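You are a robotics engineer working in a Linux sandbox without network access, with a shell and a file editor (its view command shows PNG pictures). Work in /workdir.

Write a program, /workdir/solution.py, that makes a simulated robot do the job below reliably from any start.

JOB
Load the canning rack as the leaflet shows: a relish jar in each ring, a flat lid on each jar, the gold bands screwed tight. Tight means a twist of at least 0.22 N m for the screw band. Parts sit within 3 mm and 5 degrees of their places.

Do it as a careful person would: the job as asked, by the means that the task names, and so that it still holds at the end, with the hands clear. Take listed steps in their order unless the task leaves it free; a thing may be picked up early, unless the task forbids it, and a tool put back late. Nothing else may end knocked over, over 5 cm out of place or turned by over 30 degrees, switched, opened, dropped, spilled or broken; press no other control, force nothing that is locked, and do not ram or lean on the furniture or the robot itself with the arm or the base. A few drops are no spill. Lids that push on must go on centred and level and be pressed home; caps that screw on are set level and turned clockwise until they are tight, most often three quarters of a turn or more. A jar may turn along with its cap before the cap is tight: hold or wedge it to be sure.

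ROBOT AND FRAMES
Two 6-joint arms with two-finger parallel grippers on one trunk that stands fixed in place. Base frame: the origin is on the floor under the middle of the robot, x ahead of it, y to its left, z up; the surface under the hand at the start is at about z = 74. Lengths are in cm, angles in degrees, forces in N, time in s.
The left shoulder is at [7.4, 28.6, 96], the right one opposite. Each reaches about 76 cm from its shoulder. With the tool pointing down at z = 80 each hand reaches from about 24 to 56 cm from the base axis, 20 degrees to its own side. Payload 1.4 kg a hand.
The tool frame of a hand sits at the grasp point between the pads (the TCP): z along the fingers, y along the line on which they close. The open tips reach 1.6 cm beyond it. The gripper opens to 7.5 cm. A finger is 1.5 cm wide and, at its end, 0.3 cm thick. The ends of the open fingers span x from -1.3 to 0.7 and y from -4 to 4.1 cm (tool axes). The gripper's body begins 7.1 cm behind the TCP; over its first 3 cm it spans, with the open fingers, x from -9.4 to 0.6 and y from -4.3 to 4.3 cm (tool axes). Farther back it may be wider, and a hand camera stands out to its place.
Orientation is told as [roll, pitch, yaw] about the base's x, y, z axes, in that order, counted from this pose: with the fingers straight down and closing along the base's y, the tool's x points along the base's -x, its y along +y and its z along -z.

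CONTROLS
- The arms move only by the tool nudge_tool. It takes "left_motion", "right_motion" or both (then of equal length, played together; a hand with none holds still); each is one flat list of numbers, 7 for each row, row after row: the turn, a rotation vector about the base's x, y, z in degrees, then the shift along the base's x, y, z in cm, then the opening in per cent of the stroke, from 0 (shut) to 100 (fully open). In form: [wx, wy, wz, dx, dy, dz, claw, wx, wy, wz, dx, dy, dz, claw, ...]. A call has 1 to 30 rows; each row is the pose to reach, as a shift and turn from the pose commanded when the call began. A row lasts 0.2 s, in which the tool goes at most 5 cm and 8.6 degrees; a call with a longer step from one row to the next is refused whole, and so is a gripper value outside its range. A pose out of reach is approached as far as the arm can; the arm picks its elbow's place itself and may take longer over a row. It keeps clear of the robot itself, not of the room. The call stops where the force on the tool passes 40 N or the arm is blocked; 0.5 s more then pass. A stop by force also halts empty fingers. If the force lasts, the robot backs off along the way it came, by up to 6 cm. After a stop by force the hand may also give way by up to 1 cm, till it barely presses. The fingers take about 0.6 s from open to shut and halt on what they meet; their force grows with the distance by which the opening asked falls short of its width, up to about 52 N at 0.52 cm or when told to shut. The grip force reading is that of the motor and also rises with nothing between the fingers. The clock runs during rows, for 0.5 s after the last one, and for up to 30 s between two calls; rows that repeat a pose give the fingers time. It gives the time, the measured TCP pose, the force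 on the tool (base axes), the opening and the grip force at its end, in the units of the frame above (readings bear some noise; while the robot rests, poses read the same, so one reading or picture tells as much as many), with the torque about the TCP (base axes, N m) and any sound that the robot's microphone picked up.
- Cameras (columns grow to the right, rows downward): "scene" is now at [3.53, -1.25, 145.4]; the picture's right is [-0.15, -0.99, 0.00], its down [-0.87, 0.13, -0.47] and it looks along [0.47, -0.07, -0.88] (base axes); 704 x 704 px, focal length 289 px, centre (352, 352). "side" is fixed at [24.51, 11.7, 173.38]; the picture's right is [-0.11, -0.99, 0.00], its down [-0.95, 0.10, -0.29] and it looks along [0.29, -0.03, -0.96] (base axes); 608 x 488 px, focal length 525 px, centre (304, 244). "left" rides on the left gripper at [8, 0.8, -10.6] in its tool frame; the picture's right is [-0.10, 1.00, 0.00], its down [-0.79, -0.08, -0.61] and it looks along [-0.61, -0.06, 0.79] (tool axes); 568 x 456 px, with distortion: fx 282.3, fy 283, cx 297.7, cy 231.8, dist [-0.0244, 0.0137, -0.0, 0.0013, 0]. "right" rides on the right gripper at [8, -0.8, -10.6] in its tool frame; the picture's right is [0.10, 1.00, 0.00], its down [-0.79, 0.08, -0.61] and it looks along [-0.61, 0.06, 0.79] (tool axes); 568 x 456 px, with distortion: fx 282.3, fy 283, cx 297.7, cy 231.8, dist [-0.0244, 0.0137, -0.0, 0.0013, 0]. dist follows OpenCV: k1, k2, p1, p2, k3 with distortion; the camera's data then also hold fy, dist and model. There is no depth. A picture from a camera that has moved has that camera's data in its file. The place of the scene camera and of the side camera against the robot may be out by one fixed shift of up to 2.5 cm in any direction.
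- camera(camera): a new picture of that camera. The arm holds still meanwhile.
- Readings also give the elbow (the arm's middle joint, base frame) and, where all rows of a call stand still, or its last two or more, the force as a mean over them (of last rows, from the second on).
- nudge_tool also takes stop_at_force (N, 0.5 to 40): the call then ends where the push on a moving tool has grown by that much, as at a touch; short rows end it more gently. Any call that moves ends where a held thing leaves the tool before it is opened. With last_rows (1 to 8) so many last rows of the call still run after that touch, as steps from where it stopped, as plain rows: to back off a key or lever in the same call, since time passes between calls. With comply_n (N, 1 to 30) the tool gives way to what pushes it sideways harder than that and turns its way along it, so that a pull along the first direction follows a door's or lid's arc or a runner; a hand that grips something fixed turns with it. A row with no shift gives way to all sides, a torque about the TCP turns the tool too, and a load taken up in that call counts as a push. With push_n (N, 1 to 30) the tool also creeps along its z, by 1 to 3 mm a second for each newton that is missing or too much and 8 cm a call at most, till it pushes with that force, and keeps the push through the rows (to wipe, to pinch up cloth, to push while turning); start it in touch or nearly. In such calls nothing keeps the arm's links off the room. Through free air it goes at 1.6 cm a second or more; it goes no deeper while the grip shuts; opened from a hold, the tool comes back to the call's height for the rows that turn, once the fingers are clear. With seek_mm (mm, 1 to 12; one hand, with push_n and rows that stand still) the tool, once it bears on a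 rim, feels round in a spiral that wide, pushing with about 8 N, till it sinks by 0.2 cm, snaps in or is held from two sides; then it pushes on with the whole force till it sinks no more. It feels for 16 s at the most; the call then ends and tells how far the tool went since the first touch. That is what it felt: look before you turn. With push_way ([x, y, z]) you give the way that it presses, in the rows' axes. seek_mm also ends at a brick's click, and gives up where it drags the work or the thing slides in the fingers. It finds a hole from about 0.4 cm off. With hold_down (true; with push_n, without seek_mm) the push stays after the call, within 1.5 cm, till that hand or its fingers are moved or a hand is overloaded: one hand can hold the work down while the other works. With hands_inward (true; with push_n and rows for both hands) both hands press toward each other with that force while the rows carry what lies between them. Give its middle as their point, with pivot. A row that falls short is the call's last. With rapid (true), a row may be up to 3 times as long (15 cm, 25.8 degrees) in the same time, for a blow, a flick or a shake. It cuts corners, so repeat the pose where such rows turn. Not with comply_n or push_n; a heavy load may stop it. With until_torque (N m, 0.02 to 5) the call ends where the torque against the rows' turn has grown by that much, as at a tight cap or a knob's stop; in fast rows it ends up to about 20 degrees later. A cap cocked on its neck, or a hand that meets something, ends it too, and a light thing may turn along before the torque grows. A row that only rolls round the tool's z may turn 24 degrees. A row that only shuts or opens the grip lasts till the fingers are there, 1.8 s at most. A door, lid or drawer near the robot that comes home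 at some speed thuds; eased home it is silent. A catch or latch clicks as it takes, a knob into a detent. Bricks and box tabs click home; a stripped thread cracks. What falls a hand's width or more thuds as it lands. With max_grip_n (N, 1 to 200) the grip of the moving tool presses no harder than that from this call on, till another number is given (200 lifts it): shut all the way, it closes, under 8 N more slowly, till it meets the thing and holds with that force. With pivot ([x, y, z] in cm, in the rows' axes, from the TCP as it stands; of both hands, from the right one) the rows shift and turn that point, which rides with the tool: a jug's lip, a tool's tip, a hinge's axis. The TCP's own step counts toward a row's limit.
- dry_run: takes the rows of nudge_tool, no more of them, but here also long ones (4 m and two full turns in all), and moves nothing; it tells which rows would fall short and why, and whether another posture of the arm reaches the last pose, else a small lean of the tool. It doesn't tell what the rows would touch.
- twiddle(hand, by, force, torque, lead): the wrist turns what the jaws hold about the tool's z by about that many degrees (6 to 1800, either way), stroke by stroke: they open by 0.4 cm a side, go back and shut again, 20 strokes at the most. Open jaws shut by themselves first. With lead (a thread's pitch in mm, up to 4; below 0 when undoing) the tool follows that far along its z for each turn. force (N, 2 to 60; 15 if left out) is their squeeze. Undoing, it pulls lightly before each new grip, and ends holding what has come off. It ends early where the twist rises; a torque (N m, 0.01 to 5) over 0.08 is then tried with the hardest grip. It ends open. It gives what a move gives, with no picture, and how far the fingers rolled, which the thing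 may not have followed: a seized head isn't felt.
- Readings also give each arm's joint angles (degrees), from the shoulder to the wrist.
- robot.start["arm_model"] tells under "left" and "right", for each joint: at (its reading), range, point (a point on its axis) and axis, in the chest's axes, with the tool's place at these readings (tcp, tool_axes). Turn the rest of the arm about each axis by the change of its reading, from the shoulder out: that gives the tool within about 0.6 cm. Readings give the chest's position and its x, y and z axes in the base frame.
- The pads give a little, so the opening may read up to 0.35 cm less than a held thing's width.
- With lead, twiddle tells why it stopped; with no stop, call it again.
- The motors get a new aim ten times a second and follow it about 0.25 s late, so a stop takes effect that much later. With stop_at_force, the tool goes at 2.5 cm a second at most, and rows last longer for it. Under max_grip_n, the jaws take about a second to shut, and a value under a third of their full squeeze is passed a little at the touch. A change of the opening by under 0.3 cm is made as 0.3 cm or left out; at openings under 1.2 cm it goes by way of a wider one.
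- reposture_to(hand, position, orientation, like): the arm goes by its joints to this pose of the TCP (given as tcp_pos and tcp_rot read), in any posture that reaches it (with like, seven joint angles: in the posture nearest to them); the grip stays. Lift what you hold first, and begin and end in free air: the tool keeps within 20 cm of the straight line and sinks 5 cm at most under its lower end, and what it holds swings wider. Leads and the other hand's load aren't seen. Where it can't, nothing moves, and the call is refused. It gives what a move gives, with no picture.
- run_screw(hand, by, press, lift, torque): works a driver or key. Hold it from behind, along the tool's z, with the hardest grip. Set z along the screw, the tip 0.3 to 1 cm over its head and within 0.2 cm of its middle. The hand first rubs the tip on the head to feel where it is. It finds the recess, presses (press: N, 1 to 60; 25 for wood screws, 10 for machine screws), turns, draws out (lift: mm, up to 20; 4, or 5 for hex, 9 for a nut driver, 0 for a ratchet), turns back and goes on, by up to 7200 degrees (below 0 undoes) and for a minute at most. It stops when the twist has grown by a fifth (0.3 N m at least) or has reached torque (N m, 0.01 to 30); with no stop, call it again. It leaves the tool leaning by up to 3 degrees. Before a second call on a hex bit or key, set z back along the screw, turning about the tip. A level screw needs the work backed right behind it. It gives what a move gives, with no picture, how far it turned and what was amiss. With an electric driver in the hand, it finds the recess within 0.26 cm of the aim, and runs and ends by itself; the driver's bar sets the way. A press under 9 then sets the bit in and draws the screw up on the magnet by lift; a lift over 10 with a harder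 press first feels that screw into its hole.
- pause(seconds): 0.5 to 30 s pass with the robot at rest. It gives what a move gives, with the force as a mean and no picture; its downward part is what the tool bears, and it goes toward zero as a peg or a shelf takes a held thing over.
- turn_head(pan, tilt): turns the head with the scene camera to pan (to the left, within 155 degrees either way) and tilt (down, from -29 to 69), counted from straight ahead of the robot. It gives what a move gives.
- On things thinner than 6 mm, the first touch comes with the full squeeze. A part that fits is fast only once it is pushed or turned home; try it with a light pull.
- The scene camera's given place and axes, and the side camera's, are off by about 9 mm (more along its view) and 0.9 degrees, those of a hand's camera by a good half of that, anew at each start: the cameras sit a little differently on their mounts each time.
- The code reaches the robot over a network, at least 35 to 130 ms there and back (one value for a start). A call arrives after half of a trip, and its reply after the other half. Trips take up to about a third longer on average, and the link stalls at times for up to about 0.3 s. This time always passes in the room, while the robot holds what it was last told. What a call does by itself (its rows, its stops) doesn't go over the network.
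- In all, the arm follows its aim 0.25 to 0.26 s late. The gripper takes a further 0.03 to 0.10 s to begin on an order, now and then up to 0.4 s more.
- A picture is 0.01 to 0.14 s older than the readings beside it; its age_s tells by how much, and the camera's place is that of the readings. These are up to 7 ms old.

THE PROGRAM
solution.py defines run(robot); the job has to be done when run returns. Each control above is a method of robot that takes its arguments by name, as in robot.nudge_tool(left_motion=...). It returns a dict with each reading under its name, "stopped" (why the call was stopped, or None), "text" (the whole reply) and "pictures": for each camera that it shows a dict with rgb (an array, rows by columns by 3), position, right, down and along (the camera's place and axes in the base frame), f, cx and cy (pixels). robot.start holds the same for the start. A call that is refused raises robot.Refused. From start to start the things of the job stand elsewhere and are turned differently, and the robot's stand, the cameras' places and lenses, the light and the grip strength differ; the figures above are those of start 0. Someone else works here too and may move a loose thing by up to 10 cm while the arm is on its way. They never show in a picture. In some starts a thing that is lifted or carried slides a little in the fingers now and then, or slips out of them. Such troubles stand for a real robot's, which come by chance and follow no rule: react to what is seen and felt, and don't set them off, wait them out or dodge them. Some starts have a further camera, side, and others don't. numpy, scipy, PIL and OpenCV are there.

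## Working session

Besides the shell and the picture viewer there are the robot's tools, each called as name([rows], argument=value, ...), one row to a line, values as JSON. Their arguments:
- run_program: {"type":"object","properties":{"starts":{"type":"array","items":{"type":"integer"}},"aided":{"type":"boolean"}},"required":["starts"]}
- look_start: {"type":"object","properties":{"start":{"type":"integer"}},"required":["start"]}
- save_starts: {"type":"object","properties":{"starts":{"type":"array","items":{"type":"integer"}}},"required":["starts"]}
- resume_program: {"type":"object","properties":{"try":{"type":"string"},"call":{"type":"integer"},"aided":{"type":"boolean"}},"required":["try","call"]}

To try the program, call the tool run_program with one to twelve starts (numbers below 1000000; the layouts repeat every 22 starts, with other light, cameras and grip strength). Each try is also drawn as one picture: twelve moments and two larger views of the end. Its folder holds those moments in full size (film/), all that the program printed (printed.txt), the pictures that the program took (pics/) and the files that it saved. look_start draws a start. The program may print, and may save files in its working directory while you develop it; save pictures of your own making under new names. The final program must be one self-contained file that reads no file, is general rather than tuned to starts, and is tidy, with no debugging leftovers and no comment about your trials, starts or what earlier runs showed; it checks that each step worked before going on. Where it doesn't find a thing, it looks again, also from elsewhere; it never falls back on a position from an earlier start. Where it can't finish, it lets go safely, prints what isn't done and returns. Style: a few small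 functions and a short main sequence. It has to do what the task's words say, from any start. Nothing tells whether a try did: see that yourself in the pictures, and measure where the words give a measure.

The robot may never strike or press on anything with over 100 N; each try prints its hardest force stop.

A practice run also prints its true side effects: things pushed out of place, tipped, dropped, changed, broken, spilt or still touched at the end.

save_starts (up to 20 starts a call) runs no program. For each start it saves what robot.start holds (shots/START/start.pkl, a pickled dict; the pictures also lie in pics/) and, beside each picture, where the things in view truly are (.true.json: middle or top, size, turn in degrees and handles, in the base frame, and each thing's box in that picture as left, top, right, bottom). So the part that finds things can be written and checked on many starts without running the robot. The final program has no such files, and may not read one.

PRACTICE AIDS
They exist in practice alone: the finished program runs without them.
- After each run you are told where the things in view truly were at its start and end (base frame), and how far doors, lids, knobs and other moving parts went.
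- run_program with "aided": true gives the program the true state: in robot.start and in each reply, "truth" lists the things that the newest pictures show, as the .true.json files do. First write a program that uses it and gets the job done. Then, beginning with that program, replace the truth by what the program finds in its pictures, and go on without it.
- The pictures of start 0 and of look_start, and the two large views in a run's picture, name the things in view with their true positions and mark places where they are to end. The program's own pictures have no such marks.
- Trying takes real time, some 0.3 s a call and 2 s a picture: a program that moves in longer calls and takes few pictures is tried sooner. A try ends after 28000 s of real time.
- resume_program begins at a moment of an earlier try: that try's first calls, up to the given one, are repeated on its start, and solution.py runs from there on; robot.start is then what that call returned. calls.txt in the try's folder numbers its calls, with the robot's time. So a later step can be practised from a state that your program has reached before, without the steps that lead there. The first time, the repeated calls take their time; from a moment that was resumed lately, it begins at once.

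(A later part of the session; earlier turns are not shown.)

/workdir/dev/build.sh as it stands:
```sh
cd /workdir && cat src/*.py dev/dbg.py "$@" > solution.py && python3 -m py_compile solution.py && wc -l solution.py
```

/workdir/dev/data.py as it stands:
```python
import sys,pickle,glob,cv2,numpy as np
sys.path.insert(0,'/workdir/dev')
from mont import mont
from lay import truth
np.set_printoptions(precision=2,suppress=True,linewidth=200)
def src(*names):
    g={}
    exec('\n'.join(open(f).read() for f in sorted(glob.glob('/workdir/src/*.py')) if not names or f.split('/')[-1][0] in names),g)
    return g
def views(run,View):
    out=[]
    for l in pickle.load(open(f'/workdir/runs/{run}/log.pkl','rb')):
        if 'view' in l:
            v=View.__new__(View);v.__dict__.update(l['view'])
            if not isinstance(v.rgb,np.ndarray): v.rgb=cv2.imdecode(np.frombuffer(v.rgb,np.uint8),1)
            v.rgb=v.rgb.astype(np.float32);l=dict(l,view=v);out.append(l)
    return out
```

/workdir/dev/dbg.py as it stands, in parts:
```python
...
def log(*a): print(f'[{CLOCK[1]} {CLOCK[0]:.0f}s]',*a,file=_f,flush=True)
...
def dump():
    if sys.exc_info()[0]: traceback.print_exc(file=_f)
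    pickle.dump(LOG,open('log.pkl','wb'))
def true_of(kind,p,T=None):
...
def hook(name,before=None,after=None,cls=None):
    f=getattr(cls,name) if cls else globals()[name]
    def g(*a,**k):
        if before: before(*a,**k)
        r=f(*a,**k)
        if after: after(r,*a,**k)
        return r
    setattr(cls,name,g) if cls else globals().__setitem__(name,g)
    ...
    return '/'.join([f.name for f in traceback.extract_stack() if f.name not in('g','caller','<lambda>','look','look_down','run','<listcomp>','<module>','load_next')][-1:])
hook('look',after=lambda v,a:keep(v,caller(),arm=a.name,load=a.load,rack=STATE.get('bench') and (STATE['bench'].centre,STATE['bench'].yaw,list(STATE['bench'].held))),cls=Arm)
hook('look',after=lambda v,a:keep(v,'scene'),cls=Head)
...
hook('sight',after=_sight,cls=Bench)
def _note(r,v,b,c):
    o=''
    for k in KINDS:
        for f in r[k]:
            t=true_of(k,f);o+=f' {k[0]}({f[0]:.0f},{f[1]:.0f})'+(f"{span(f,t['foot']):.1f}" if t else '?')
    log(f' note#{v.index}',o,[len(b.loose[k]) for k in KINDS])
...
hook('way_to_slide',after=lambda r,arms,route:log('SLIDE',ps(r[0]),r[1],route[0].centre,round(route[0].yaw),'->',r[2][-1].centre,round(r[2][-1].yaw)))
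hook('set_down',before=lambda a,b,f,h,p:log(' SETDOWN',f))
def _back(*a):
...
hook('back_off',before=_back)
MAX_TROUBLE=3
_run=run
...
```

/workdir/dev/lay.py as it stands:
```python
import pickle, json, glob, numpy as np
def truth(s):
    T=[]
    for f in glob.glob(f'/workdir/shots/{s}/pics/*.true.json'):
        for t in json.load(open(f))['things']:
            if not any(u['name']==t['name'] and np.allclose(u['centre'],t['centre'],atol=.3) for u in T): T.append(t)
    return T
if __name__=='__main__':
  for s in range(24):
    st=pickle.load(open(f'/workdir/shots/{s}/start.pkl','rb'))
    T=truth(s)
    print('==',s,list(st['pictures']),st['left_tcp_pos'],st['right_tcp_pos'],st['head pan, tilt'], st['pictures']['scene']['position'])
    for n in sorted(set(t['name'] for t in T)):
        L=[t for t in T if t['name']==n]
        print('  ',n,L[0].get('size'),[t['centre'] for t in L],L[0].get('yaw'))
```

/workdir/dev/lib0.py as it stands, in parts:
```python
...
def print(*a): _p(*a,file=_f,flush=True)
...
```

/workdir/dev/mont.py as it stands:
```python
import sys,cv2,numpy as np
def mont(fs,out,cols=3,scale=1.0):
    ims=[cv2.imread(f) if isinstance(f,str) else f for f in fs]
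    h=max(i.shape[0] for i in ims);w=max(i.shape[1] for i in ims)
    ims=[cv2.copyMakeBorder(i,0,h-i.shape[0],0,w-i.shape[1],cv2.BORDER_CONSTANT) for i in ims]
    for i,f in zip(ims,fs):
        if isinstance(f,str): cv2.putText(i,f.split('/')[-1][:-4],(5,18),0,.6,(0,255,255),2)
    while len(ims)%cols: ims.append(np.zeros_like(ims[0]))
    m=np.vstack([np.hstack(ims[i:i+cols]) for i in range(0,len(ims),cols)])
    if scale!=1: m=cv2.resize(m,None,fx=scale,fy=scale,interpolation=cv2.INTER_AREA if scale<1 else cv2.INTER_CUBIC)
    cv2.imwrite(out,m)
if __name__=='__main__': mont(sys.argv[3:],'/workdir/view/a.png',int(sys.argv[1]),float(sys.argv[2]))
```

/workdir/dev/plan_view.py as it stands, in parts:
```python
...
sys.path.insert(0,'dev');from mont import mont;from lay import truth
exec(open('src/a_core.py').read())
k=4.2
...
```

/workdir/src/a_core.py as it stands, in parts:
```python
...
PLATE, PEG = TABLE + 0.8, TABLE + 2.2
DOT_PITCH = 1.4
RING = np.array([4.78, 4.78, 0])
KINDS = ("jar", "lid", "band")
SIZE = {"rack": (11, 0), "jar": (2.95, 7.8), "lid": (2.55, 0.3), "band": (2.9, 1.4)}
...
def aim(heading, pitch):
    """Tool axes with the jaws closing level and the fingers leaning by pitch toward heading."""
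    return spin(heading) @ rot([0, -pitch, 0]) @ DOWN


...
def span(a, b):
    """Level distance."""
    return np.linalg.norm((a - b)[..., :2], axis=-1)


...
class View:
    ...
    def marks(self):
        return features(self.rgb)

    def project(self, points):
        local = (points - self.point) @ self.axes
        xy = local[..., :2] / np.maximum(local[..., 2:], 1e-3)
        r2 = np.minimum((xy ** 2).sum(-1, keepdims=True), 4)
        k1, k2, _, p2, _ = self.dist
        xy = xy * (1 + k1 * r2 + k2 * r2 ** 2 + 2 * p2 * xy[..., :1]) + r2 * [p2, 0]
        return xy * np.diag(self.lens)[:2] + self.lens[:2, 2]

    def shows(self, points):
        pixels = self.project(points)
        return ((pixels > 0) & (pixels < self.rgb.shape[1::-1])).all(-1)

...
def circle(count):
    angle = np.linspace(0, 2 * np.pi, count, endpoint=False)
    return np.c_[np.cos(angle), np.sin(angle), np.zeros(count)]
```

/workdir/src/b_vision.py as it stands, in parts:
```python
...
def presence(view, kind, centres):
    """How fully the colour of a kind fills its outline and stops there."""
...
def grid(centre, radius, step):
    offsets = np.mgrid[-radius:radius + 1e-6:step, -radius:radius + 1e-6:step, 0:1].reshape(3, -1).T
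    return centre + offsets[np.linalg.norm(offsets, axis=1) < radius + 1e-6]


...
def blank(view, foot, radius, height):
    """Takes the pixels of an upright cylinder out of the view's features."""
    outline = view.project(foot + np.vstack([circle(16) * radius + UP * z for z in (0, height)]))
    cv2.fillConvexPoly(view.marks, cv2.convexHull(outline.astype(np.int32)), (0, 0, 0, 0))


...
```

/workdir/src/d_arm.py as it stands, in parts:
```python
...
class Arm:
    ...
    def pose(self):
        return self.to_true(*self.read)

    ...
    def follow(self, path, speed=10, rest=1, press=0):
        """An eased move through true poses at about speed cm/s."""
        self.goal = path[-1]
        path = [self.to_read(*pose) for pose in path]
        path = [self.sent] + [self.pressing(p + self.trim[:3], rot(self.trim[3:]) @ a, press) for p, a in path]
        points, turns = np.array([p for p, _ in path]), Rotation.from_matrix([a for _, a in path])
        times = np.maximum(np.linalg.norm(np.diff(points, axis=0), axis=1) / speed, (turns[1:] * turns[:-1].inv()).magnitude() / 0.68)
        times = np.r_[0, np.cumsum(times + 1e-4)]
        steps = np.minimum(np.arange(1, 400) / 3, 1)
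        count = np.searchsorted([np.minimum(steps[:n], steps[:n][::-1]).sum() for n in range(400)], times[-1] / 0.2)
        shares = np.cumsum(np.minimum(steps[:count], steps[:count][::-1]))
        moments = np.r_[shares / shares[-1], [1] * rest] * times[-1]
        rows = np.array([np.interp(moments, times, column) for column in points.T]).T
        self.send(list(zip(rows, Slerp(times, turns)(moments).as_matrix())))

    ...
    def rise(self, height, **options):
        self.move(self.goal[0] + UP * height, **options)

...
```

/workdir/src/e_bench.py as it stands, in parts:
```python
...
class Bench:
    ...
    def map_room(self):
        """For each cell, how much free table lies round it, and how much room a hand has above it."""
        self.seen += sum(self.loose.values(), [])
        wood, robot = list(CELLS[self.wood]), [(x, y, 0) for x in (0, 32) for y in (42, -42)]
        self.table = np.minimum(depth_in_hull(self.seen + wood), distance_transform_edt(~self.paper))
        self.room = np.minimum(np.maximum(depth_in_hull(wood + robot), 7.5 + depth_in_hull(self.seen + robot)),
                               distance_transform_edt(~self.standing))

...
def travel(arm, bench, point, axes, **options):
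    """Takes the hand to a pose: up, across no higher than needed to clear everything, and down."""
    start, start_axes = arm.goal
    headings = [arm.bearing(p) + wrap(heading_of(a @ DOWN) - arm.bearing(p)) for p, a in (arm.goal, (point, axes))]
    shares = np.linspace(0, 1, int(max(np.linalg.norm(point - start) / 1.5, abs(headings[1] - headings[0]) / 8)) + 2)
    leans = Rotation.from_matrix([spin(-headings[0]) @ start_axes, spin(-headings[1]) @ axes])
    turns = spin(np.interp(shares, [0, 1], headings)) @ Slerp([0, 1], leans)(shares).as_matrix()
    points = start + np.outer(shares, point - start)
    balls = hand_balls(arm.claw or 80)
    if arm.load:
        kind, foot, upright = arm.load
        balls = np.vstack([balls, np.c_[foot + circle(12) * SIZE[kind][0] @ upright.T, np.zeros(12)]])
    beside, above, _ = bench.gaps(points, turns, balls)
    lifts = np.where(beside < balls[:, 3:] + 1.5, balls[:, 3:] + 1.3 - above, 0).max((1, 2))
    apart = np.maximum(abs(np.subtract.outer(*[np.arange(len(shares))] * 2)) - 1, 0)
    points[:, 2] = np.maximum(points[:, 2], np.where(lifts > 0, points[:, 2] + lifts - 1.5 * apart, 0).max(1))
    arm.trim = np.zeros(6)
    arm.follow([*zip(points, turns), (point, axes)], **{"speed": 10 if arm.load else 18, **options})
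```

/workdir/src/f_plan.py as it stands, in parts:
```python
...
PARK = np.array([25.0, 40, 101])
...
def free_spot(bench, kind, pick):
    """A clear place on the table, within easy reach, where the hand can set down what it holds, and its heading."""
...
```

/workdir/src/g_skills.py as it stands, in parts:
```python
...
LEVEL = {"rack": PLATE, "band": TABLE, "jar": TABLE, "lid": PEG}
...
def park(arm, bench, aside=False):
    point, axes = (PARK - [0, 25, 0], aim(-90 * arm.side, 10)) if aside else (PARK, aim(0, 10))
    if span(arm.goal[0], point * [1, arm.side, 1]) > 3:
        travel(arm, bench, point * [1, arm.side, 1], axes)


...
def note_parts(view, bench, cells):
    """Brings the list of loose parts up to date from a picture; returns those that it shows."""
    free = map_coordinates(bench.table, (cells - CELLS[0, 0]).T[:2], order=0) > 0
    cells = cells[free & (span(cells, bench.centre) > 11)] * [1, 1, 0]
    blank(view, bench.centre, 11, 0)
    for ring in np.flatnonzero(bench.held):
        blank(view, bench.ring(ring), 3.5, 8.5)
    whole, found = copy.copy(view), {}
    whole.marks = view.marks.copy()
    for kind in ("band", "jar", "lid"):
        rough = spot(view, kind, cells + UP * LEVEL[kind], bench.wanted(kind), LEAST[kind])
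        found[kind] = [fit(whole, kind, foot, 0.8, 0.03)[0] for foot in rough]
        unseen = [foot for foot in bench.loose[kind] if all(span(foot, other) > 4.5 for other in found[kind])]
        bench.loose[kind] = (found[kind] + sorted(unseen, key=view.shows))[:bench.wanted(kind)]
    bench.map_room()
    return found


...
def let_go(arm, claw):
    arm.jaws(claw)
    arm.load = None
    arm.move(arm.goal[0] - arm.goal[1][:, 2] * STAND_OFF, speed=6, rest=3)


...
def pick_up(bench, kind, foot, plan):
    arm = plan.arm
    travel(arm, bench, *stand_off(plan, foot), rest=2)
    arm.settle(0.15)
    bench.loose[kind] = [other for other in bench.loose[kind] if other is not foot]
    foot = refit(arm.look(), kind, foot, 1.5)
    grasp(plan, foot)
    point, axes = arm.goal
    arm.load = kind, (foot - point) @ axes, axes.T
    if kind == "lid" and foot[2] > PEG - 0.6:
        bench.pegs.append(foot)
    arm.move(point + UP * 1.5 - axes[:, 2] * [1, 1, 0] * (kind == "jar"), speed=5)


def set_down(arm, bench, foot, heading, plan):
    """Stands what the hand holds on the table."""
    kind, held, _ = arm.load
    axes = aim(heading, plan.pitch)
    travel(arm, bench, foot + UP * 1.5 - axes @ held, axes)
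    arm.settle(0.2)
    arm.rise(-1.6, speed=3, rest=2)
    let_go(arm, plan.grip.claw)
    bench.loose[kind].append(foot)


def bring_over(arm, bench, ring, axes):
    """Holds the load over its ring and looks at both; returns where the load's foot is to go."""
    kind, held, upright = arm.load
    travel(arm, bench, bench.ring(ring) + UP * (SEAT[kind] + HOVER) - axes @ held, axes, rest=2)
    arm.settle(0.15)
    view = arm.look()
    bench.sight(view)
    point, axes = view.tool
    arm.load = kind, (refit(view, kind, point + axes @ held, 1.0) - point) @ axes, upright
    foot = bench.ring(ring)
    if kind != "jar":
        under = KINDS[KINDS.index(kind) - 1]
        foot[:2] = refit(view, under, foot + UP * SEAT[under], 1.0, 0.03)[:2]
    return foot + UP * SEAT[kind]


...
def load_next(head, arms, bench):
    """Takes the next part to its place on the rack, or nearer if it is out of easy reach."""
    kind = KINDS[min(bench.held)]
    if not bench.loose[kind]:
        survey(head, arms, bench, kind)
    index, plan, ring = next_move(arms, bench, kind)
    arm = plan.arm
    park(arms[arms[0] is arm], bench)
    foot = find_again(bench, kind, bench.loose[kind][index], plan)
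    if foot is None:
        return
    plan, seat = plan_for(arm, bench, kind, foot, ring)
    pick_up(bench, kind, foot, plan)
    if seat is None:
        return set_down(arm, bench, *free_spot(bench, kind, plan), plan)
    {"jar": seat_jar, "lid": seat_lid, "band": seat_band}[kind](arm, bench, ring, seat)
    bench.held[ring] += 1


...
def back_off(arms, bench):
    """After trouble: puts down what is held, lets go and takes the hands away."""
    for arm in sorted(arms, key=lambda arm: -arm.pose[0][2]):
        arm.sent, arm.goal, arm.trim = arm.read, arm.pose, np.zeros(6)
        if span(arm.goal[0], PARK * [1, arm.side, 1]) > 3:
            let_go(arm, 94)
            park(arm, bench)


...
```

View /workdir/view/a.png

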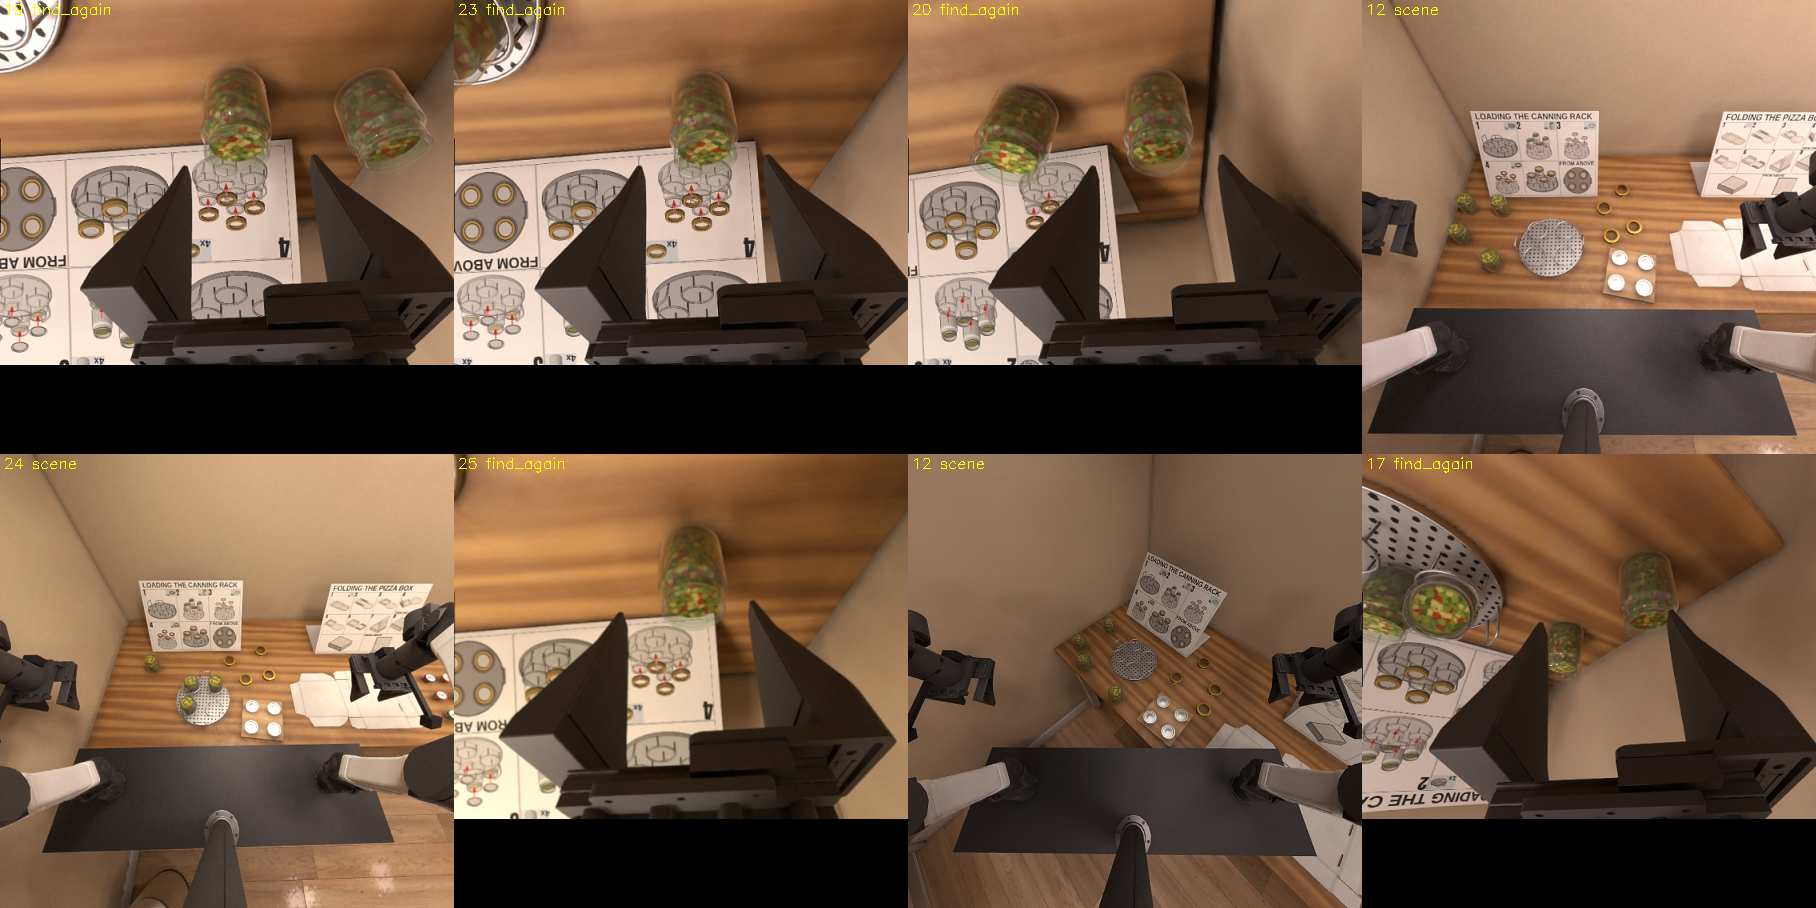

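View /workdir/runs/018_start0/film.png

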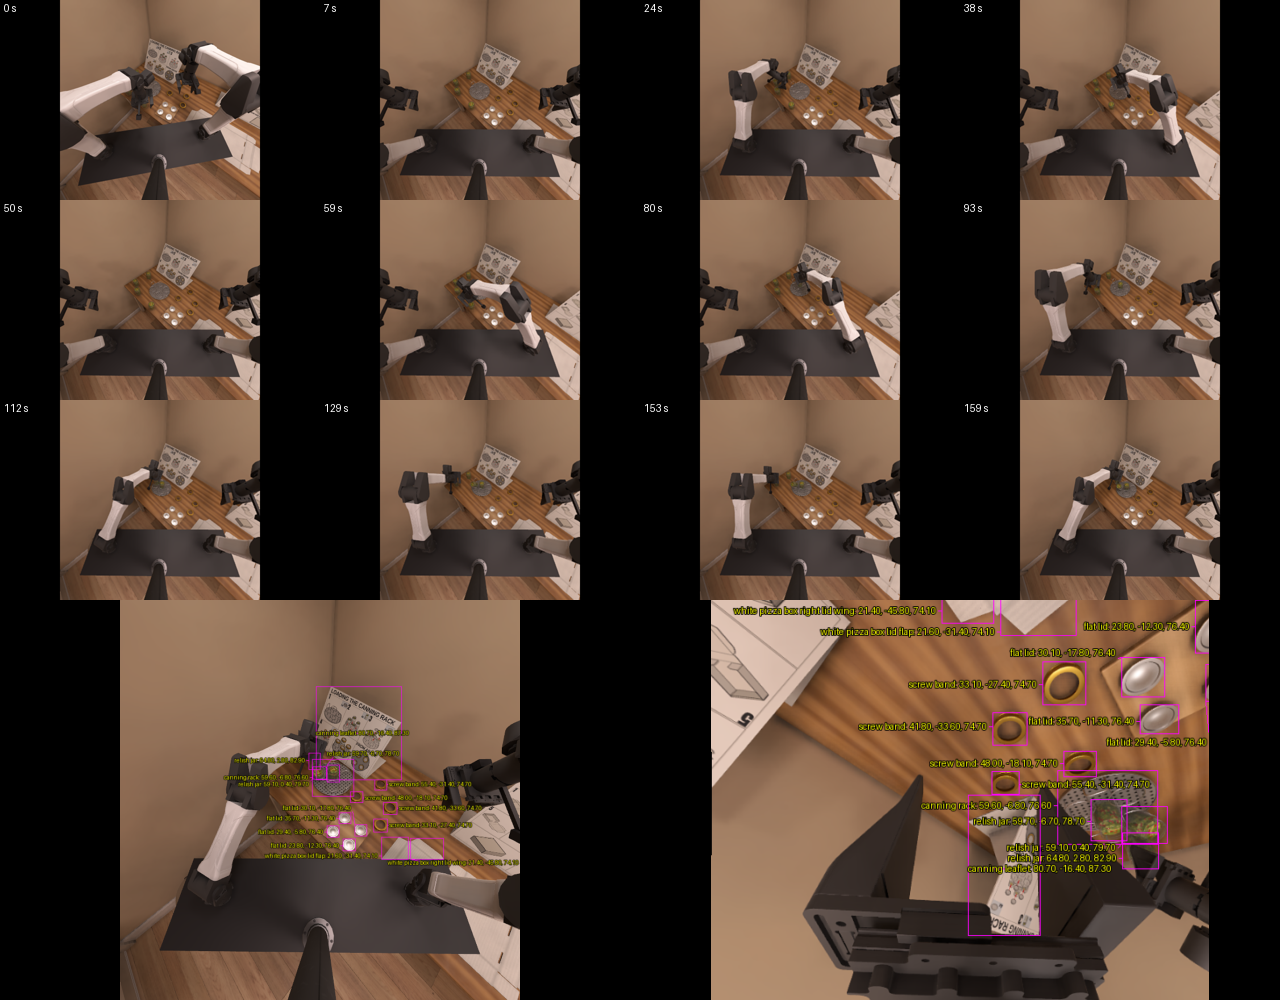

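```bash
cd /workdir/dev && cat > t24.py <<'E'
from data import *
globals().update(src())
ims=[]
for run,idx in (('018_start1',(19,23,20,12)),('018_start13',(25,24)),('018_start0',(12,17))):
    L=views(run,View);v=L[11]['view'];r=[t for t in L[11]['truth'] if t['name']=='canning rack'][0];c=np.array([*r['centre'][:2],PLATE])
    for i in idx:
        l=L[i];v=l['view'];o=''
        for k,n in (('jar','relish jar'),('lid','flat lid')):
          for t in l['truth']:
            if t['name']==n:
                f=np.array([*t['centre'][:2],LEVEL[k]]);C=grid(f,3,.5);C=C[v.shows(C)]
                if len(C): p=presence(v,k,C);o+=f' {k}{f[:2]} {p.max():.2f}'
        print(run,i,o)
        ims.append(cv2.resize((v.marks[...,[2,0,1]]*255).astype(np.uint8),(454,364),interpolation=cv2.INTER_AREA))
mont(ims,'/workdir/view/a.png',4)
E
python3 t24.py
```

```text
018_start1 19  jar[54.9 44.2] 0.59 jar[53.8 31.5] 0.59
018_start1 23  jar[43.9 16.8] 0.11 jar[53.8 31.5] 0.58
018_start1 20  jar[54.9 44.2] 0.57 jar[53.8 31.5] 0.60
018_start1 12  jar[42.5 43. ] 0.66 jar[54.9 44.2] 0.65 jar[32.6 30. ] 0.68 jar[53.8 31.5] 0.67 lid[25.9 -9.6] 0.69 lid[ 24.3 -18.1] 0.85 lid[ 34.1 -11.1] 0.82 lid[ 32.5 -19.6] 0.86
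018_start13 25  jar[53.5 30.3] 0.63
018_start13 24  jar[42.2 12. ] 0.67 jar[42.   2.3] 0.64 jar[33.  12.6] 0.68 jar[53.5 30.3] 0.71 lid[ 25.  -11.2] 0.67 lid[ 23.9 -19.7] 0.80 lid[ 33.3 -12.2] 0.84 lid[ 32.2 -20.7] 0.86
018_start0 12  jar[54.5 22.4] 0.69 jar[65.8 25.9] 0.62 jar[38.2  7.5] 0.76 jar[76.9 13. ] 0.66 lid[29.4 -5.8] 0.91 lid[ 23.8 -12.3] 0.87 lid[ 35.7 -11.3] 0.83 lid[ 30.1 -17.8] 0.92
018_start0 17  jar[61.6  5.9] 0.23 jar[65.8 25.9] 0.55 jar[61.6 -1.8] 0.30 jar[76.9 13. ] 0.79
```

View /workdir/view/a.png

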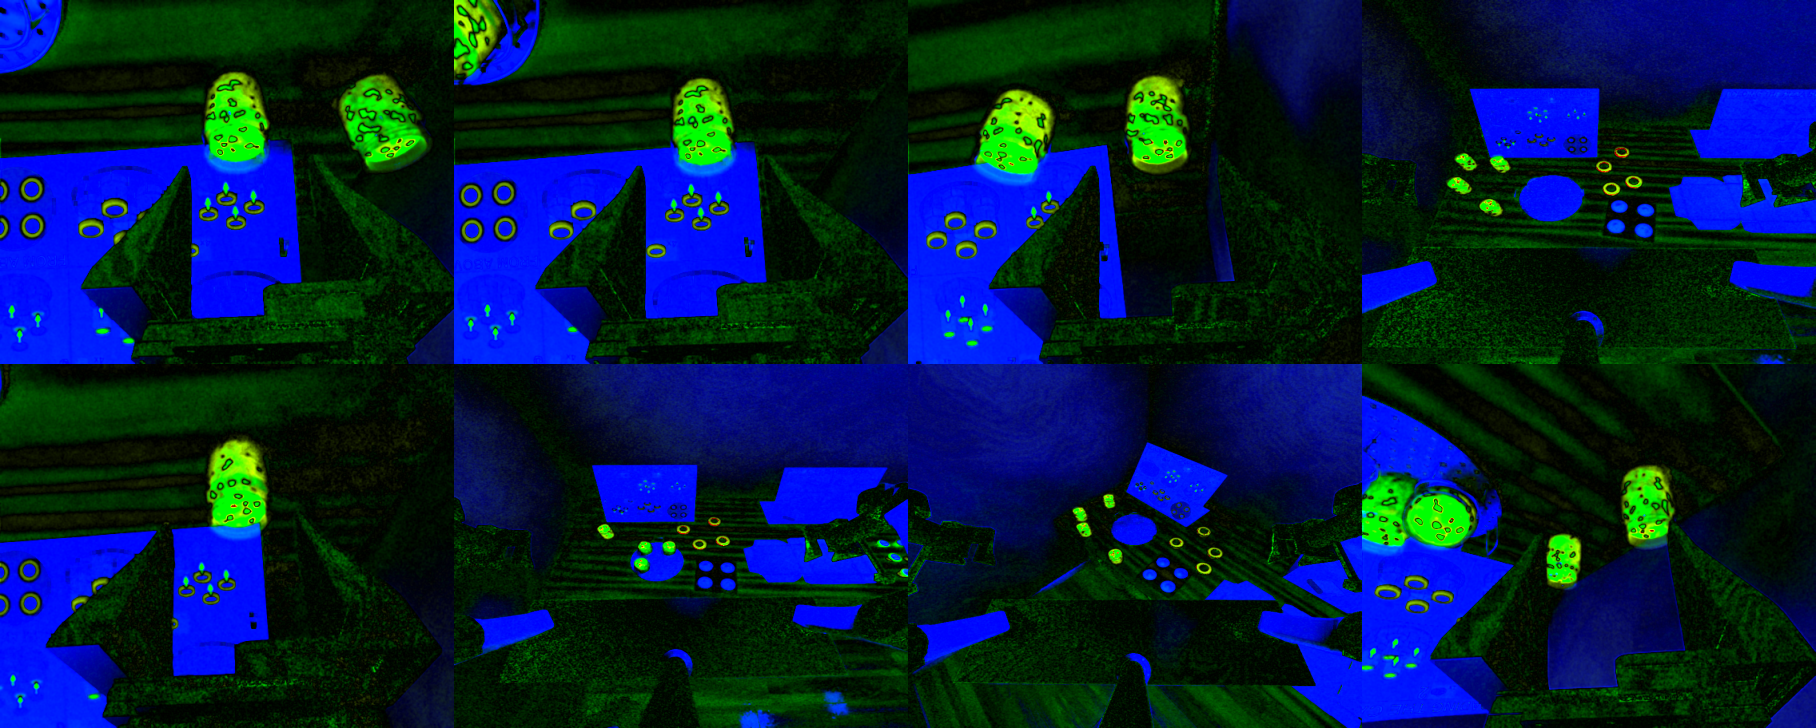

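```bash
cd /workdir/dev && cat > t25.py <<'E'
from data import *
globals().update(src())
L=views('018_start0',View)
for i,l in enumerate(L[11:],11):
    print(i,l['call'],l['tag'],[(t['name'][:4],t['centre'],t['tilt']) for t in l['truth'] if t['name'] in('canning rack','relish jar')])
L=views('018_start1',View);v=L[19]['view'];c=np.array([38.85,10.79,74.8]);m=v.marks.copy();blank(v,c,11,0);print((v.marks==0).all(-1).mean(), abs(v.project(c+circle(16)*11)).max())
E
python3 t25.py
```

```text
11 28 scene [('cann', [57.5, 0.4, 76.6], 0), ('reli', [54.5, 22.4, 77.9], 0), ('reli', [65.8, 25.9, 77.9], 0), ('reli', [38.2, 7.5, 77.9], 0), ('reli', [76.9, 13.0, 77.9], 0)]
12 29 scene [('cann', [57.5, 0.4, 76.6], 0), ('reli', [54.5, 22.4, 77.9], 0), ('reli', [65.8, 25.9, 77.9], 0), ('reli', [38.2, 7.5, 77.9], 0), ('reli', [76.9, 13.0, 77.9], 0)]
13 32 find_again [('cann', [57.5, 0.4, 76.6], 0), ('reli', [54.5, 22.4, 77.9], 0), ('reli', [65.8, 25.9, 77.9], 0), ('reli', [38.2, 7.5, 77.9], 0), ('reli', [76.9, 13.0, 77.9], 0)]
14 38 pick_up [('cann', [57.5, 0.4, 76.6], 0), ('reli', [54.5, 22.4, 77.9], 0), ('reli', [65.8, 25.9, 77.9], 0), ('reli', [38.2, 7.5, 77.9], 0), ('reli', [76.9, 13.0, 77.9], 0)]
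15 51 find_again [('cann', [61.4, -0.1, 76.6], 0), ('reli', [54.5, 22.4, 77.9], 0), ('reli', [65.8, 25.9, 77.9], 0), ('reli', [61.2, -0.5, 78.7], 0), ('reli', [76.9, 13.0, 77.9], 0)]
16 57 pick_up [('cann', [61.4, -0.1, 76.6], 0), ('reli', [54.5, 22.4, 77.9], 0), ('reli', [65.8, 25.9, 77.9], 0), ('reli', [61.2, -0.5, 78.7], 0), ('reli', [76.9, 13.0, 77.9], 0)]
17 69 find_again [('cann', [61.6, -1.8, 76.6], 0), ('reli', [61.6, 5.9, 79.7], 46), ('reli', [65.8, 25.9, 77.9], 0), ('reli', [61.6, -1.8, 78.7], 0), ('reli', [76.9, 13.0, 77.9], 0)]
18 76 find_again [('cann', [61.6, -1.8, 76.6], 0), ('reli', [61.6, 5.9, 79.7], 46), ('reli', [65.8, 25.9, 77.9], 0), ('reli', [61.6, -1.8, 78.7], 0), ('reli', [76.9, 13.0, 77.9], 0)]
19 80 pick_up [('cann', [61.6, -1.8, 76.6], 0), ('reli', [61.6, 5.9, 79.7], 46), ('reli', [65.8, 25.9, 77.9], 0), ('reli', [61.6, -1.8, 78.7], 0), ('reli', [76.9, 13.0, 77.9], 0)]
20 87 scene [('cann', [59.6, -6.8, 76.6], 0), ('reli', [59.1, 0.4, 79.7], 34), ('reli', [64.8, 2.8, 82.9], 4), ('reli', [59.7, -6.7, 78.7], 0), ('reli', [76.9, 13.0, 77.9], 0)]
1.0 330954767.6575431
```

```bash
cd /workdir && python3 - <<'E'
def sub(f,*pairs):
    s=open(f).read()
    for a,b in zip(pairs[::2],pairs[1::2]):
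        assert s.count(a)==1,(f,a,s.count(a))
        s=s.replace(a,b)
    open(f,'w').write(s)
open('dev/ed.py','w').write('''def sub(f,*pairs):
    f='/workdir/'+f;s=open(f).read()
    for a,b in zip(pairs[::2],pairs[1::2]):
        assert s.count(a)==1,(f,a,s.count(a))
        s=s.replace(a,b)
    open(f,'w').write(s)
def cut(f,a,b,new):
    f='/workdir/'+f;s=open(f).read();assert s.count(a)==1,(a,s.count(a));i=s.index(a);j=s.index(b,i+1) if b else len(s)
    open(f,'w').write(s[:i]+new+s[j:])
''')
sub('src/a_core.py','np.maximum(local[..., 2:], 1e-3)','np.maximum(local[..., 2:], np.linalg.norm(local, axis=-1, keepdims=True) / 8)')
sub('src/e_bench.py','distance_transform_edt(~self.paper))','distance_transform_edt(~self.paper) - 20 * self.paper)',
 '''        kind, foot, upright = arm.load
        balls = np.vstack([balls, np.c_[foot + circle(12) * SIZE[kind][0] @ upright.T, np.zeros(12)]])''',
 '''        kind, foot, plan = arm.load
        balls = np.vstack([balls, np.c_[foot + circle(12) * SIZE[kind][0] @ aim(0, plan.pitch), np.zeros(12)]])''',
 'balls[:, 3:] + 1.3 - above','balls[:, 3:] + 2.2 - above')
sub('src/g_skills.py','.T[:2], order=0) > 0','.T[:2], order=0) > -8',
 'arm.load = kind, (foot - point) @ axes, axes.T','arm.load = kind, (foot - point) @ axes, plan',
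 '''def set_down(arm, bench, foot, heading, plan):
    """Stands what the hand holds on the table."""
    kind, held, _ = arm.load
''','''def set_down(arm, bench):
    """Stands what the hand holds on a free part of the table."""
    kind, held, plan = arm.load
    foot, heading = free_spot(bench, kind, plan)
''','set_down(arm, bench, *free_spot(bench, kind, plan), plan)','set_down(arm, bench)',
 'kind, held, upright = arm.load','kind, held, plan = arm.load','@ axes, upright','@ axes, plan',
 '''        if span(arm.goal[0], PARK * [1, arm.side, 1]) > 3:
            let_go(arm, 94)
            park(arm, bench)
''','''        if arm.load and arm.width > 4:
            arm.rise(3)
            set_down(arm, bench)
        elif span(arm.goal[0], PARK * [1, arm.side, 1]) > 3:
            let_go(arm, 94)
        park(arm, bench)
''')
sub('src/d_arm.py','''        self.goal = path[-1]
''','''        self.goal = path[-1]
        press -= JAR_WEIGHT if self.load and self.load[0] == "jar" else 0
''','> 2.2:','> 3:')
sub('src/a_core.py','DOT_PITCH = 1.4\n','DOT_PITCH = 1.4\nJAR_WEIGHT = 2.5\n')
sub('dev/dbg.py',"hook('set_down',before=lambda a,b,f,h,p:log(' SETDOWN',f))","""hook('free_spot',after=lambda r,*a:log(' SETDOWN',*r))
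def _follow(r,a,path,**k):
    m=a.pose[0]-a.goal[0];STATE.setdefault('lags',[]).append((a.name,a.load and a.load[0],a.goal[0],m,a.trim.copy(),k,a.reply[a.name+'_wrist_force']))
    if np.linalg.norm(m)>1.5: log('   lag',m,a.load and a.load[0],k)
hook('follow',after=_follow,cls=Arm)""","pickle.dump(LOG,open('log.pkl','wb'))","pickle.dump(LOG,open('log.pkl','wb'));pickle.dump(STATE.get('lags'),open('lags.pkl','wb'))",
"def _note(r,v,b,c):\n    o=''","def _note(r,v,b,c):\n    o='';STATE['notes']=STATE.get('notes',0)+1\n    if STATE['notes']>MAX_NOTES: raise SystemError('too many looks')","MAX_TROUBLE=3","MAX_TROUBLE=3;MAX_NOTES=24")
E
sh dev/build.sh
```

```text
1291 solution.py
```

run_program(starts=[1,0], aided=true)

```text
start 1: the program crashed; ended at 211 s after 127 calls; force stops 0; side effects: none; picture: runs/019_start1/film.png
truly, at the start (base frame, cm): canning rack middle [39.0, 12.0, 76.6], turned -88.0 degrees; relish jar middle [42.5, 43.0, 77.9], turned 112.0 degrees; flat lid middle [25.9, -9.6, 76.4], turned -101.0 degrees; relish jar middle [54.9, 44.2, 77.9], turned -173.0 degrees; flat lid middle [24.3, -18.1, 76.4], turned -101.0 degrees; relish jar middle [32.6, 30.0, 77.9], turned 137.0 degrees; flat lid middle [34.1, -11.1, 76.4], turned -101.0 degrees; relish jar middle [53.8, 31.5, 77.9], turned 34.0 degrees; flat lid middle [32.5, -19.6, 76.4], turned -101.0 degrees; screw band middle [43.0, -9.0, 74.7], turned -90.0 degrees; screw band middle [46.6, -17.3, 74.7], turned -85.0 degrees; screw band middle [54.9, -6.8, 74.7], turned 86.0 degrees; screw band middle [63.6, -14.1, 74.7], turned 141.0 degrees; peg board middle [29.2, -14.6, 75.1], turned -101.0 degrees; white pizza box lid flap middle [37.5, -31.9, 74.1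], turned to 0.0 degrees (shut 90.0, open 0.0); white pizza box left lid wing middle [27.4, -42.2, 74.1], turned to 0.0 degrees (shut 90.0, open 0.0)
truly, at the end (base frame, cm): canning rack middle [39.0, 12.0, 76.6], turned -88.0 degrees; relish jar middle [33.9, 16.7, 78.7], turned 68.0 degrees; flat lid middle [25.9, -9.6, 76.4], turned -101.0 degrees; relish jar middle [54.9, 44.2, 77.9], turned -173.0 degrees; flat lid middle [24.3, -18.1, 76.4], turned -101.0 degrees; relish jar middle [44.1, 7.1, 78.7], turned 106.0 degrees; flat lid middle [34.1, -11.1, 76.4], turned -101.0 degrees; relish jar middle [43.9, 16.8, 78.7], turned 13.0 degrees; flat lid middle [32.5, -19.6, 76.4], turned -101.0 degrees; screw band middle [43.0, -9.0, 74.7], turned -90.0 degrees; screw band middle [46.6, -17.3, 74.7], turned -85.0 degrees; screw band middle [54.9, -6.8, 74.7], turned 86.0 degrees; screw band middle [63.6, -14.1, 74.7], turned 141.0 degrees; white pizza box left lid wing middle [27.4, -42.2, 74.1], turned to 0.0 degrees (shut 90.0, open 0.0); white pizza box lid middle [37.5, -42.5, 74.1], turned to 0.0 degrees (shut 90.0, open 0.0); white pizza box lid flap middle [37.5, -31.9, 74.1], turned to 0.0 degrees (shut 90.0, open 0.0)
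truly, parts that move: white pizza box lid flap turns from 90 (shut) to 0 (open) degrees: 0 at the start, 0 to 0 on the way, 0 at the end; white pizza box left lid wing turns from 90 (shut) to 0 (open) degrees: 0 at the start, 0 to 0 on the way, 0 at the end; white pizza box lid turns from 90 (shut) to 0 (open) degrees: 0 at the start, 0 to 0 on the way, 0 at the end
something holds the left hand back
the left arm stopped: out of reach
Traceback (most recent call last):
  File "solution.py", line 1291, in run
    finally: log('real',round(time.time()-t0));dump()
                                               ~~~~^^
  File "solution.py", line 1214, in dump
    pickle.dump(LOG,open('log.pkl','wb'));pickle.dump(STATE.get('lags'),open('lags.pkl','wb'))
    ~~~~~~~~~~~^^^^^^^^^^^^^^^^^^^^^^^^^^
_pickle.PicklingError: Can't pickle <class '<run_path>.Plan'>: import of module '<run_path>' failed

start 0: the program crashed; ended at 241 s after 152 calls; force stops 0; side effects: cn jar4 is still touched; picture: runs/019_start0/film.png
truly, at the start (base frame, cm): canning rack middle [57.5, 0.4, 76.6], turned -138.0 degrees; relish jar middle [54.5, 22.4, 77.9], turned 130.0 degrees; flat lid middle [29.4, -5.8, 76.4], turned -131.0 degrees; relish jar middle [65.8, 25.9, 77.9], turned 83.0 degrees; flat lid middle [23.8, -12.3, 76.4], turned -131.0 degrees; relish jar middle [38.2, 7.5, 77.9], turned -98.0 degrees; flat lid middle [35.7, -11.3, 76.4], turned -131.0 degrees; relish jar middle [76.9, 13.0, 77.9], turned -154.0 degrees; flat lid middle [30.1, -17.8, 76.4], turned -131.0 degrees; screw band middle [48.0, -18.1, 74.7], turned 134.0 degrees; screw band middle [33.1, -27.4, 74.7], turned -138.0 degrees; screw band middle [55.4, -31.4, 74.7], turned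 -160.0 degrees; screw band middle [41.8, -33.6, 74.7], turned 142.0 degrees; peg board middle [29.7, -11.8, 75.1], turned -131.0 degrees; white pizza box lid flap middle [21.6, -31.4, 74.1], turned to 0.0 degrees (shut 90.0, open 0.0); white pizza box lid middle [14.1, -38.9, 74.1], turned to 0.0 degrees (shut 90.0, open 0.0)
truly, at the end (base frame, cm): canning rack middle [58.0, -0.2, 76.6], turned -135.0 degrees; relish jar middle [58.2, 6.5, 78.7], turned 120.0 degrees; flat lid middle [29.4, -5.8, 76.4], turned -131.0 degrees; relish jar middle [58.0, -6.9, 78.7], turned 52.0 degrees; flat lid middle [23.8, -12.3, 76.4], turned -131.0 degrees; relish jar middle [64.9, -0.1, 78.7], turned -118.0 degrees; flat lid middle [35.7, -11.3, 76.4], turned -131.0 degrees; relish jar middle [75.8, 12.9, 78.6], turned -157.0 degrees; flat lid middle [30.1, -17.8, 76.4], turned -131.0 degrees; screw band middle [48.0, -18.1, 74.7], turned 134.0 degrees; screw band middle [33.1, -27.4, 74.7], turned -138.0 degrees; screw band middle [55.4, -31.4, 74.7], turned -160.0 degrees; screw band middle [41.8, -33.6, 74.7], turned 142.0 degrees; white pizza box right lid wing middle [21.4, -45.8, 74.1], turned to 0.0 degrees (shut 90.0, open 0.0); white pizza box lid flap middle [21.6, -31.4, 74.1], turned to 0.0 degrees (shut 90.0, open 0.0); white pizza box lid middle [14.1, -38.9, 74.1], turned to 0.0 degrees (shut 90.0, open 0.0)
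truly, parts that move: white pizza box lid flap turns from 90 (shut) to 0 (open) degrees: 0 at the start, 0 to 0 on the way, 0 at the end; white pizza box lid turns from 90 (shut) to 0 (open) degrees: 0 at the start, 0 to 0 on the way, 0 at the end; white pizza box right lid wing turns from 90 (shut) to 0 (open) degrees: 0 at the start, 0 to 0 on the way, 0 at the end
the left hand has not got a proper hold
Traceback (most recent call last):
  File "solution.py", line 1291, in run
    finally: log('real',round(time.time()-t0));dump()
                                               ~~~~^^
  File "solution.py", line 1214, in dump
    pickle.dump(LOG,open('log.pkl','wb'));pickle.dump(STATE.get('lags'),open('lags.pkl','wb'))
    ~~~~~~~~~~~^^^^^^^^^^^^^^^^^^^^^^^^^^
_pickle.PicklingError: Can't pickle <class '<run_path>.Plan'>: import of module '<run_path>' failed
```

```bash
cd /workdir; sed -i 's/load=a.load,/load=a.load and a.load[:2],/' dev/dbg.py; grep -v "^  File\|^    [a-z~^{]\{1,\}[ (.~^=]\|^     " runs/019_start0/out.txt | cut -c1-150 | tail -n +3 | head -70; echo; grep  "^\[" runs/019_start1/out.txt | cut -c1-190 | tail -n 22
```

```text
[29 50s]  note#12  j(55,22)0.8 j(67,26)1.0 j(39,7)0.9 j(78,12)1.2 l(29,-7)1.0 l(35,-12)1.1 l(30,-19)1.2 l(23,-13)1.2 b(33,-29)1.5 b(48,-19)1.3 b(42,-3
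[29 50s] NEXT jar [38.88  6.87 73.99] r p45 h48 c1.2 ring 3
[32 60s]  note#13  j(38,7)0.2 [4, 4, 4]
[32 60s]  plan r p45 h49 c1.2 -> r p45 h26 c5.7
[35 64s]    fit#14 jar moved [-0.02 -0.5  -0.02] s0.29 err [ 0.12 -0.57 -0.03] t0
[41 73s]    shut w5.77 trim[ 0.01 -0.11 -0.25]
[45 81s]    sight#15 True err [ 0.31 -0.78  0.11] -1.9
[45 81s]    fit#15 jar moved [ 0.04 -0.02 -0.03] s0.33 err [ 0.18 -1.06  0.  ] t0
[45 81s]    over: held [ 3.13 -0.03  4.06] target-ring [0. 0. 0.]
[50 86s]    low  jar [0.15 0.05 3.4 ] y-121 t0 rack [57.5  0.4] -138
[53 93s]  SEATED  jar [0.15 0.05 0.  ] y-121 t0 rack [57.5  0.4] -138
[53 93s] NEXT jar [55.23 21.97 74.  ] l p30 h-9 c0.5 ring 0
[57 103s]  note#16  j(55,22)0.9 j(67,25)1.3 [3, 4, 4]
[57 103s]  plan l p30 h-10 c0.5 -> l p30 h-24 c3.8
[60 106s]    fit#17 jar moved [-0.21  0.09 -0.03] s0.41 err [ 0.45 -0.57 -0.02] t0
[66 115s]    shut w5.81 trim[-0.04  0.04 -0.1 ]
[72 123s]    sight#18 True err [ 0.21 -0.87  0.03] -2.0
[72 123s]    fit#18 jar moved [-0.18 -0.04 -0.02] s0.30 err [ 0.13 -0.87  0.13] t0
[72 123s]    over: held [ 2.29 -0.11  4.71] target-ring [0. 0. 0.]
[77 128s]    low  jar [ 0.35 -0.05  3.5 ] y117 t0 rack [57.5  0.4] -138
[80 135s]  SEATED  jar [ 0.25 -0.05  0.  ] y117 t0 rack [57.5  0.4] -138
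[80 135s] NEXT jar [66.59 24.82 74.  ] l p45 h-5 c1.2 ring 2
[83 139s]  note#19  j(67,25)1.1 [2, 4, 4]
[83 139s]  plan l p45 h-5 c1.2 -> l p45 h-36 c5.2
[86 143s]    fit#20 jar moved [-0.2   0.04 -0.09] s0.25 err [ 0.6  -0.7  -0.08] t0
[92 152s]    shut w5.81 trim[ 0.   -0.03 -0.22]
[98 162s]    sight#21 True err [ 0.32 -0.96  0.06] -2.0
[98 162s]    fit#21 jar moved [-0.21  0.13 -0.16] s0.32 err [-0.13 -0.74 -0.  ] t1
[98 162s]    over: held [ 3.41 -0.02  3.96] target-ring [0. 0. 0.]
[103 168s]    low  jar [ 0.35 -0.25  3.6 ] y52 t1 rack [57.5  0.4] -138
[104 171s]    lag [ 0.12 -0.16  2.41] jar {'speed': 3, 'rest': 2}
[109 176s]    sight#22 True err [ 0.25 -0.95  0.11] -1.0
[109 176s]    fit#22 jar moved [ 0.08 -0.03  0.  ] s0.31 err [-0.07 -0.7   0.04] t1
[109 176s]    over: held [3.35 0.01 4.02] target-ring [0. 0. 0.]
[114 181s]    low  jar [ 0.25 -0.25  3.6 ] y51 t1 rack [57.7  0.3] -138
[117 188s]  SEATED  jar [0.   0.06 0.  ] y52 t0 rack [58.  -0.2] -135
[117 188s] NEXT jar [77.94 12.37 74.  ] lN p68 h-14 c7.7 ring 1
[120 192s]  note#23  j(77,12)1.2 [1, 4, 4]
[120 192s]  plan lN p68 h-14 c7.4 -> None
[125 199s]    fit#24 jar moved [ 0.2  -0.34 -0.27] s0.30 err [ 0.77 -1.41 -0.26] t0
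[131 207s] TROUBLE the left hand has not got a proper hold @ ['load_next', 'pick_up', 'grasp', 'shut']
[135 215s]  note#25  j(78,12)1.3 l(29,-7)1.0 l(35,-12)1.1 l(30,-19)1.2 l(23,-13)1.2 b(33,-29)1.5 b(42,-35)1.6 b(48,-19)1.3 b(56,-33)1.6 [1, 4, 4]
[135 215s] NEXT jar [77.94 12.3  74.  ] lN p68 h-14 c7.7 ring 1
[138 223s]  note#26  j(77,12)1.6 [1, 4, 4]
[138 223s]  plan lN p68 h-15 c7.5 -> None
[144 230s]    fit#27 jar moved [ 0.25 -0.02 -0.25] s0.32 err [ 0.86 -1.5  -0.25] t0
[150 239s]    shut w5.07 trim[0.11 0.04 0.08]
Traceback (most recent call last):
ValueError: operands could not be broadcast together with shapes (376,1,3) (33,4) 
[152 241s] END 0 1  jar [ 0.2  -0.06  0.  ] y120 t0 rack [58.  -0.2] -135
[152 241s] END 1 0  rack [58.  -0.2] -135
[152 241s] END 2 1  jar [0.   0.06 0.  ] y52 t0 rack [58.  -0.2] -135
[152 241s] END 3 1  jar [0.14 0.1  0.  ] y-118 t0 rack [58.  -0.2] -135
[152 241s] real 199

[97 161s]    sight#21 True err [-0.13 -1.3  -0.02] -2.5
[97 161s]    fit#21 jar moved [-0.07 -0.06  0.42] s0.30 err [-0.28 -1.45  0.2 ] t0
[97 161s]    over: held [ 1.98 -0.08  4.38] target-ring [0. 0. 0.]
[102 167s]    low  jar [ 0.29 -0.14  3.4 ] y13 t0 rack [39. 12.] -88
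[105 173s]  SEATED  jar [ 0.29 -0.14  0.  ] y13 t0 rack [39. 12.] -88
[105 173s] NEXT jar [55.99 42.66 74.01] l p30 h64 c1.4 ring 1
[108 179s]  note#22  j(56,43)1.9 [1, 4, 4]
[108 179s]  plan l p35 h-6 c1.0 -> l p35 h-51 c4.9
[114 188s]    fit#23 jar moved [-0.45  0.    0.06] s0.37 err [ 0.78 -1.42  0.06] t0
[118 194s] TROUBLE something holds the left hand back @ ['load_next', 'pick_up', 'grasp', 'settle']
[120 198s]    lag [ 1.68 -0.13 -0.03] None {'speed': 6, 'rest': 3}
[121 201s]    lag [2.06 2.11 0.9 ] None {'speed': 18}
[122 201s]  note#24  j(55,43)0.8 l(23,-19)1.2 l(32,-20)1.2 l(33,-12)1.1 l(25,-10)1.1 b(54,-8)1.2 b(42,-10)1.1 b(63,-15)1.2 b(46,-18)1.1 [1, 4, 4]
[122 201s] NEXT jar [54.92 43.38 74.  ] l p25 h85 c1.2 ring 1
[124 208s]    !! None left hand out of reach, approached as far as the arm can: row 14 (row 14: joint 4 at its end (1 is at the shoulder); short by 0.3 cm and 1.0 degrees)
[124 208s] TROUBLE the left arm stopped: out of reach @ ['load_next', 'find_again', 'look_down', 'travel', 'follow', 'send']
[126 211s]    !! None left hand out of reach, approached as far as the arm can: row 3 (row 3: joint 4 at its end (1 is at the shoulder); short by 1.2 cm and 0.0 degrees)
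[127 211s] END 0 1  jar [-0.16  0.09  0.  ] y68 t0 rack [39. 12.] -88
[127 211s] END 1 0  rack [39. 12.] -88
[127 211s] END 2 1  jar [ 0.16 -0.29  0.  ] y106 t0 rack [39. 12.] -88
[127 211s] END 3 1  jar [ 0.29 -0.14  0.  ] y13 t0 rack [39. 12.] -88
[127 211s] real 166
```

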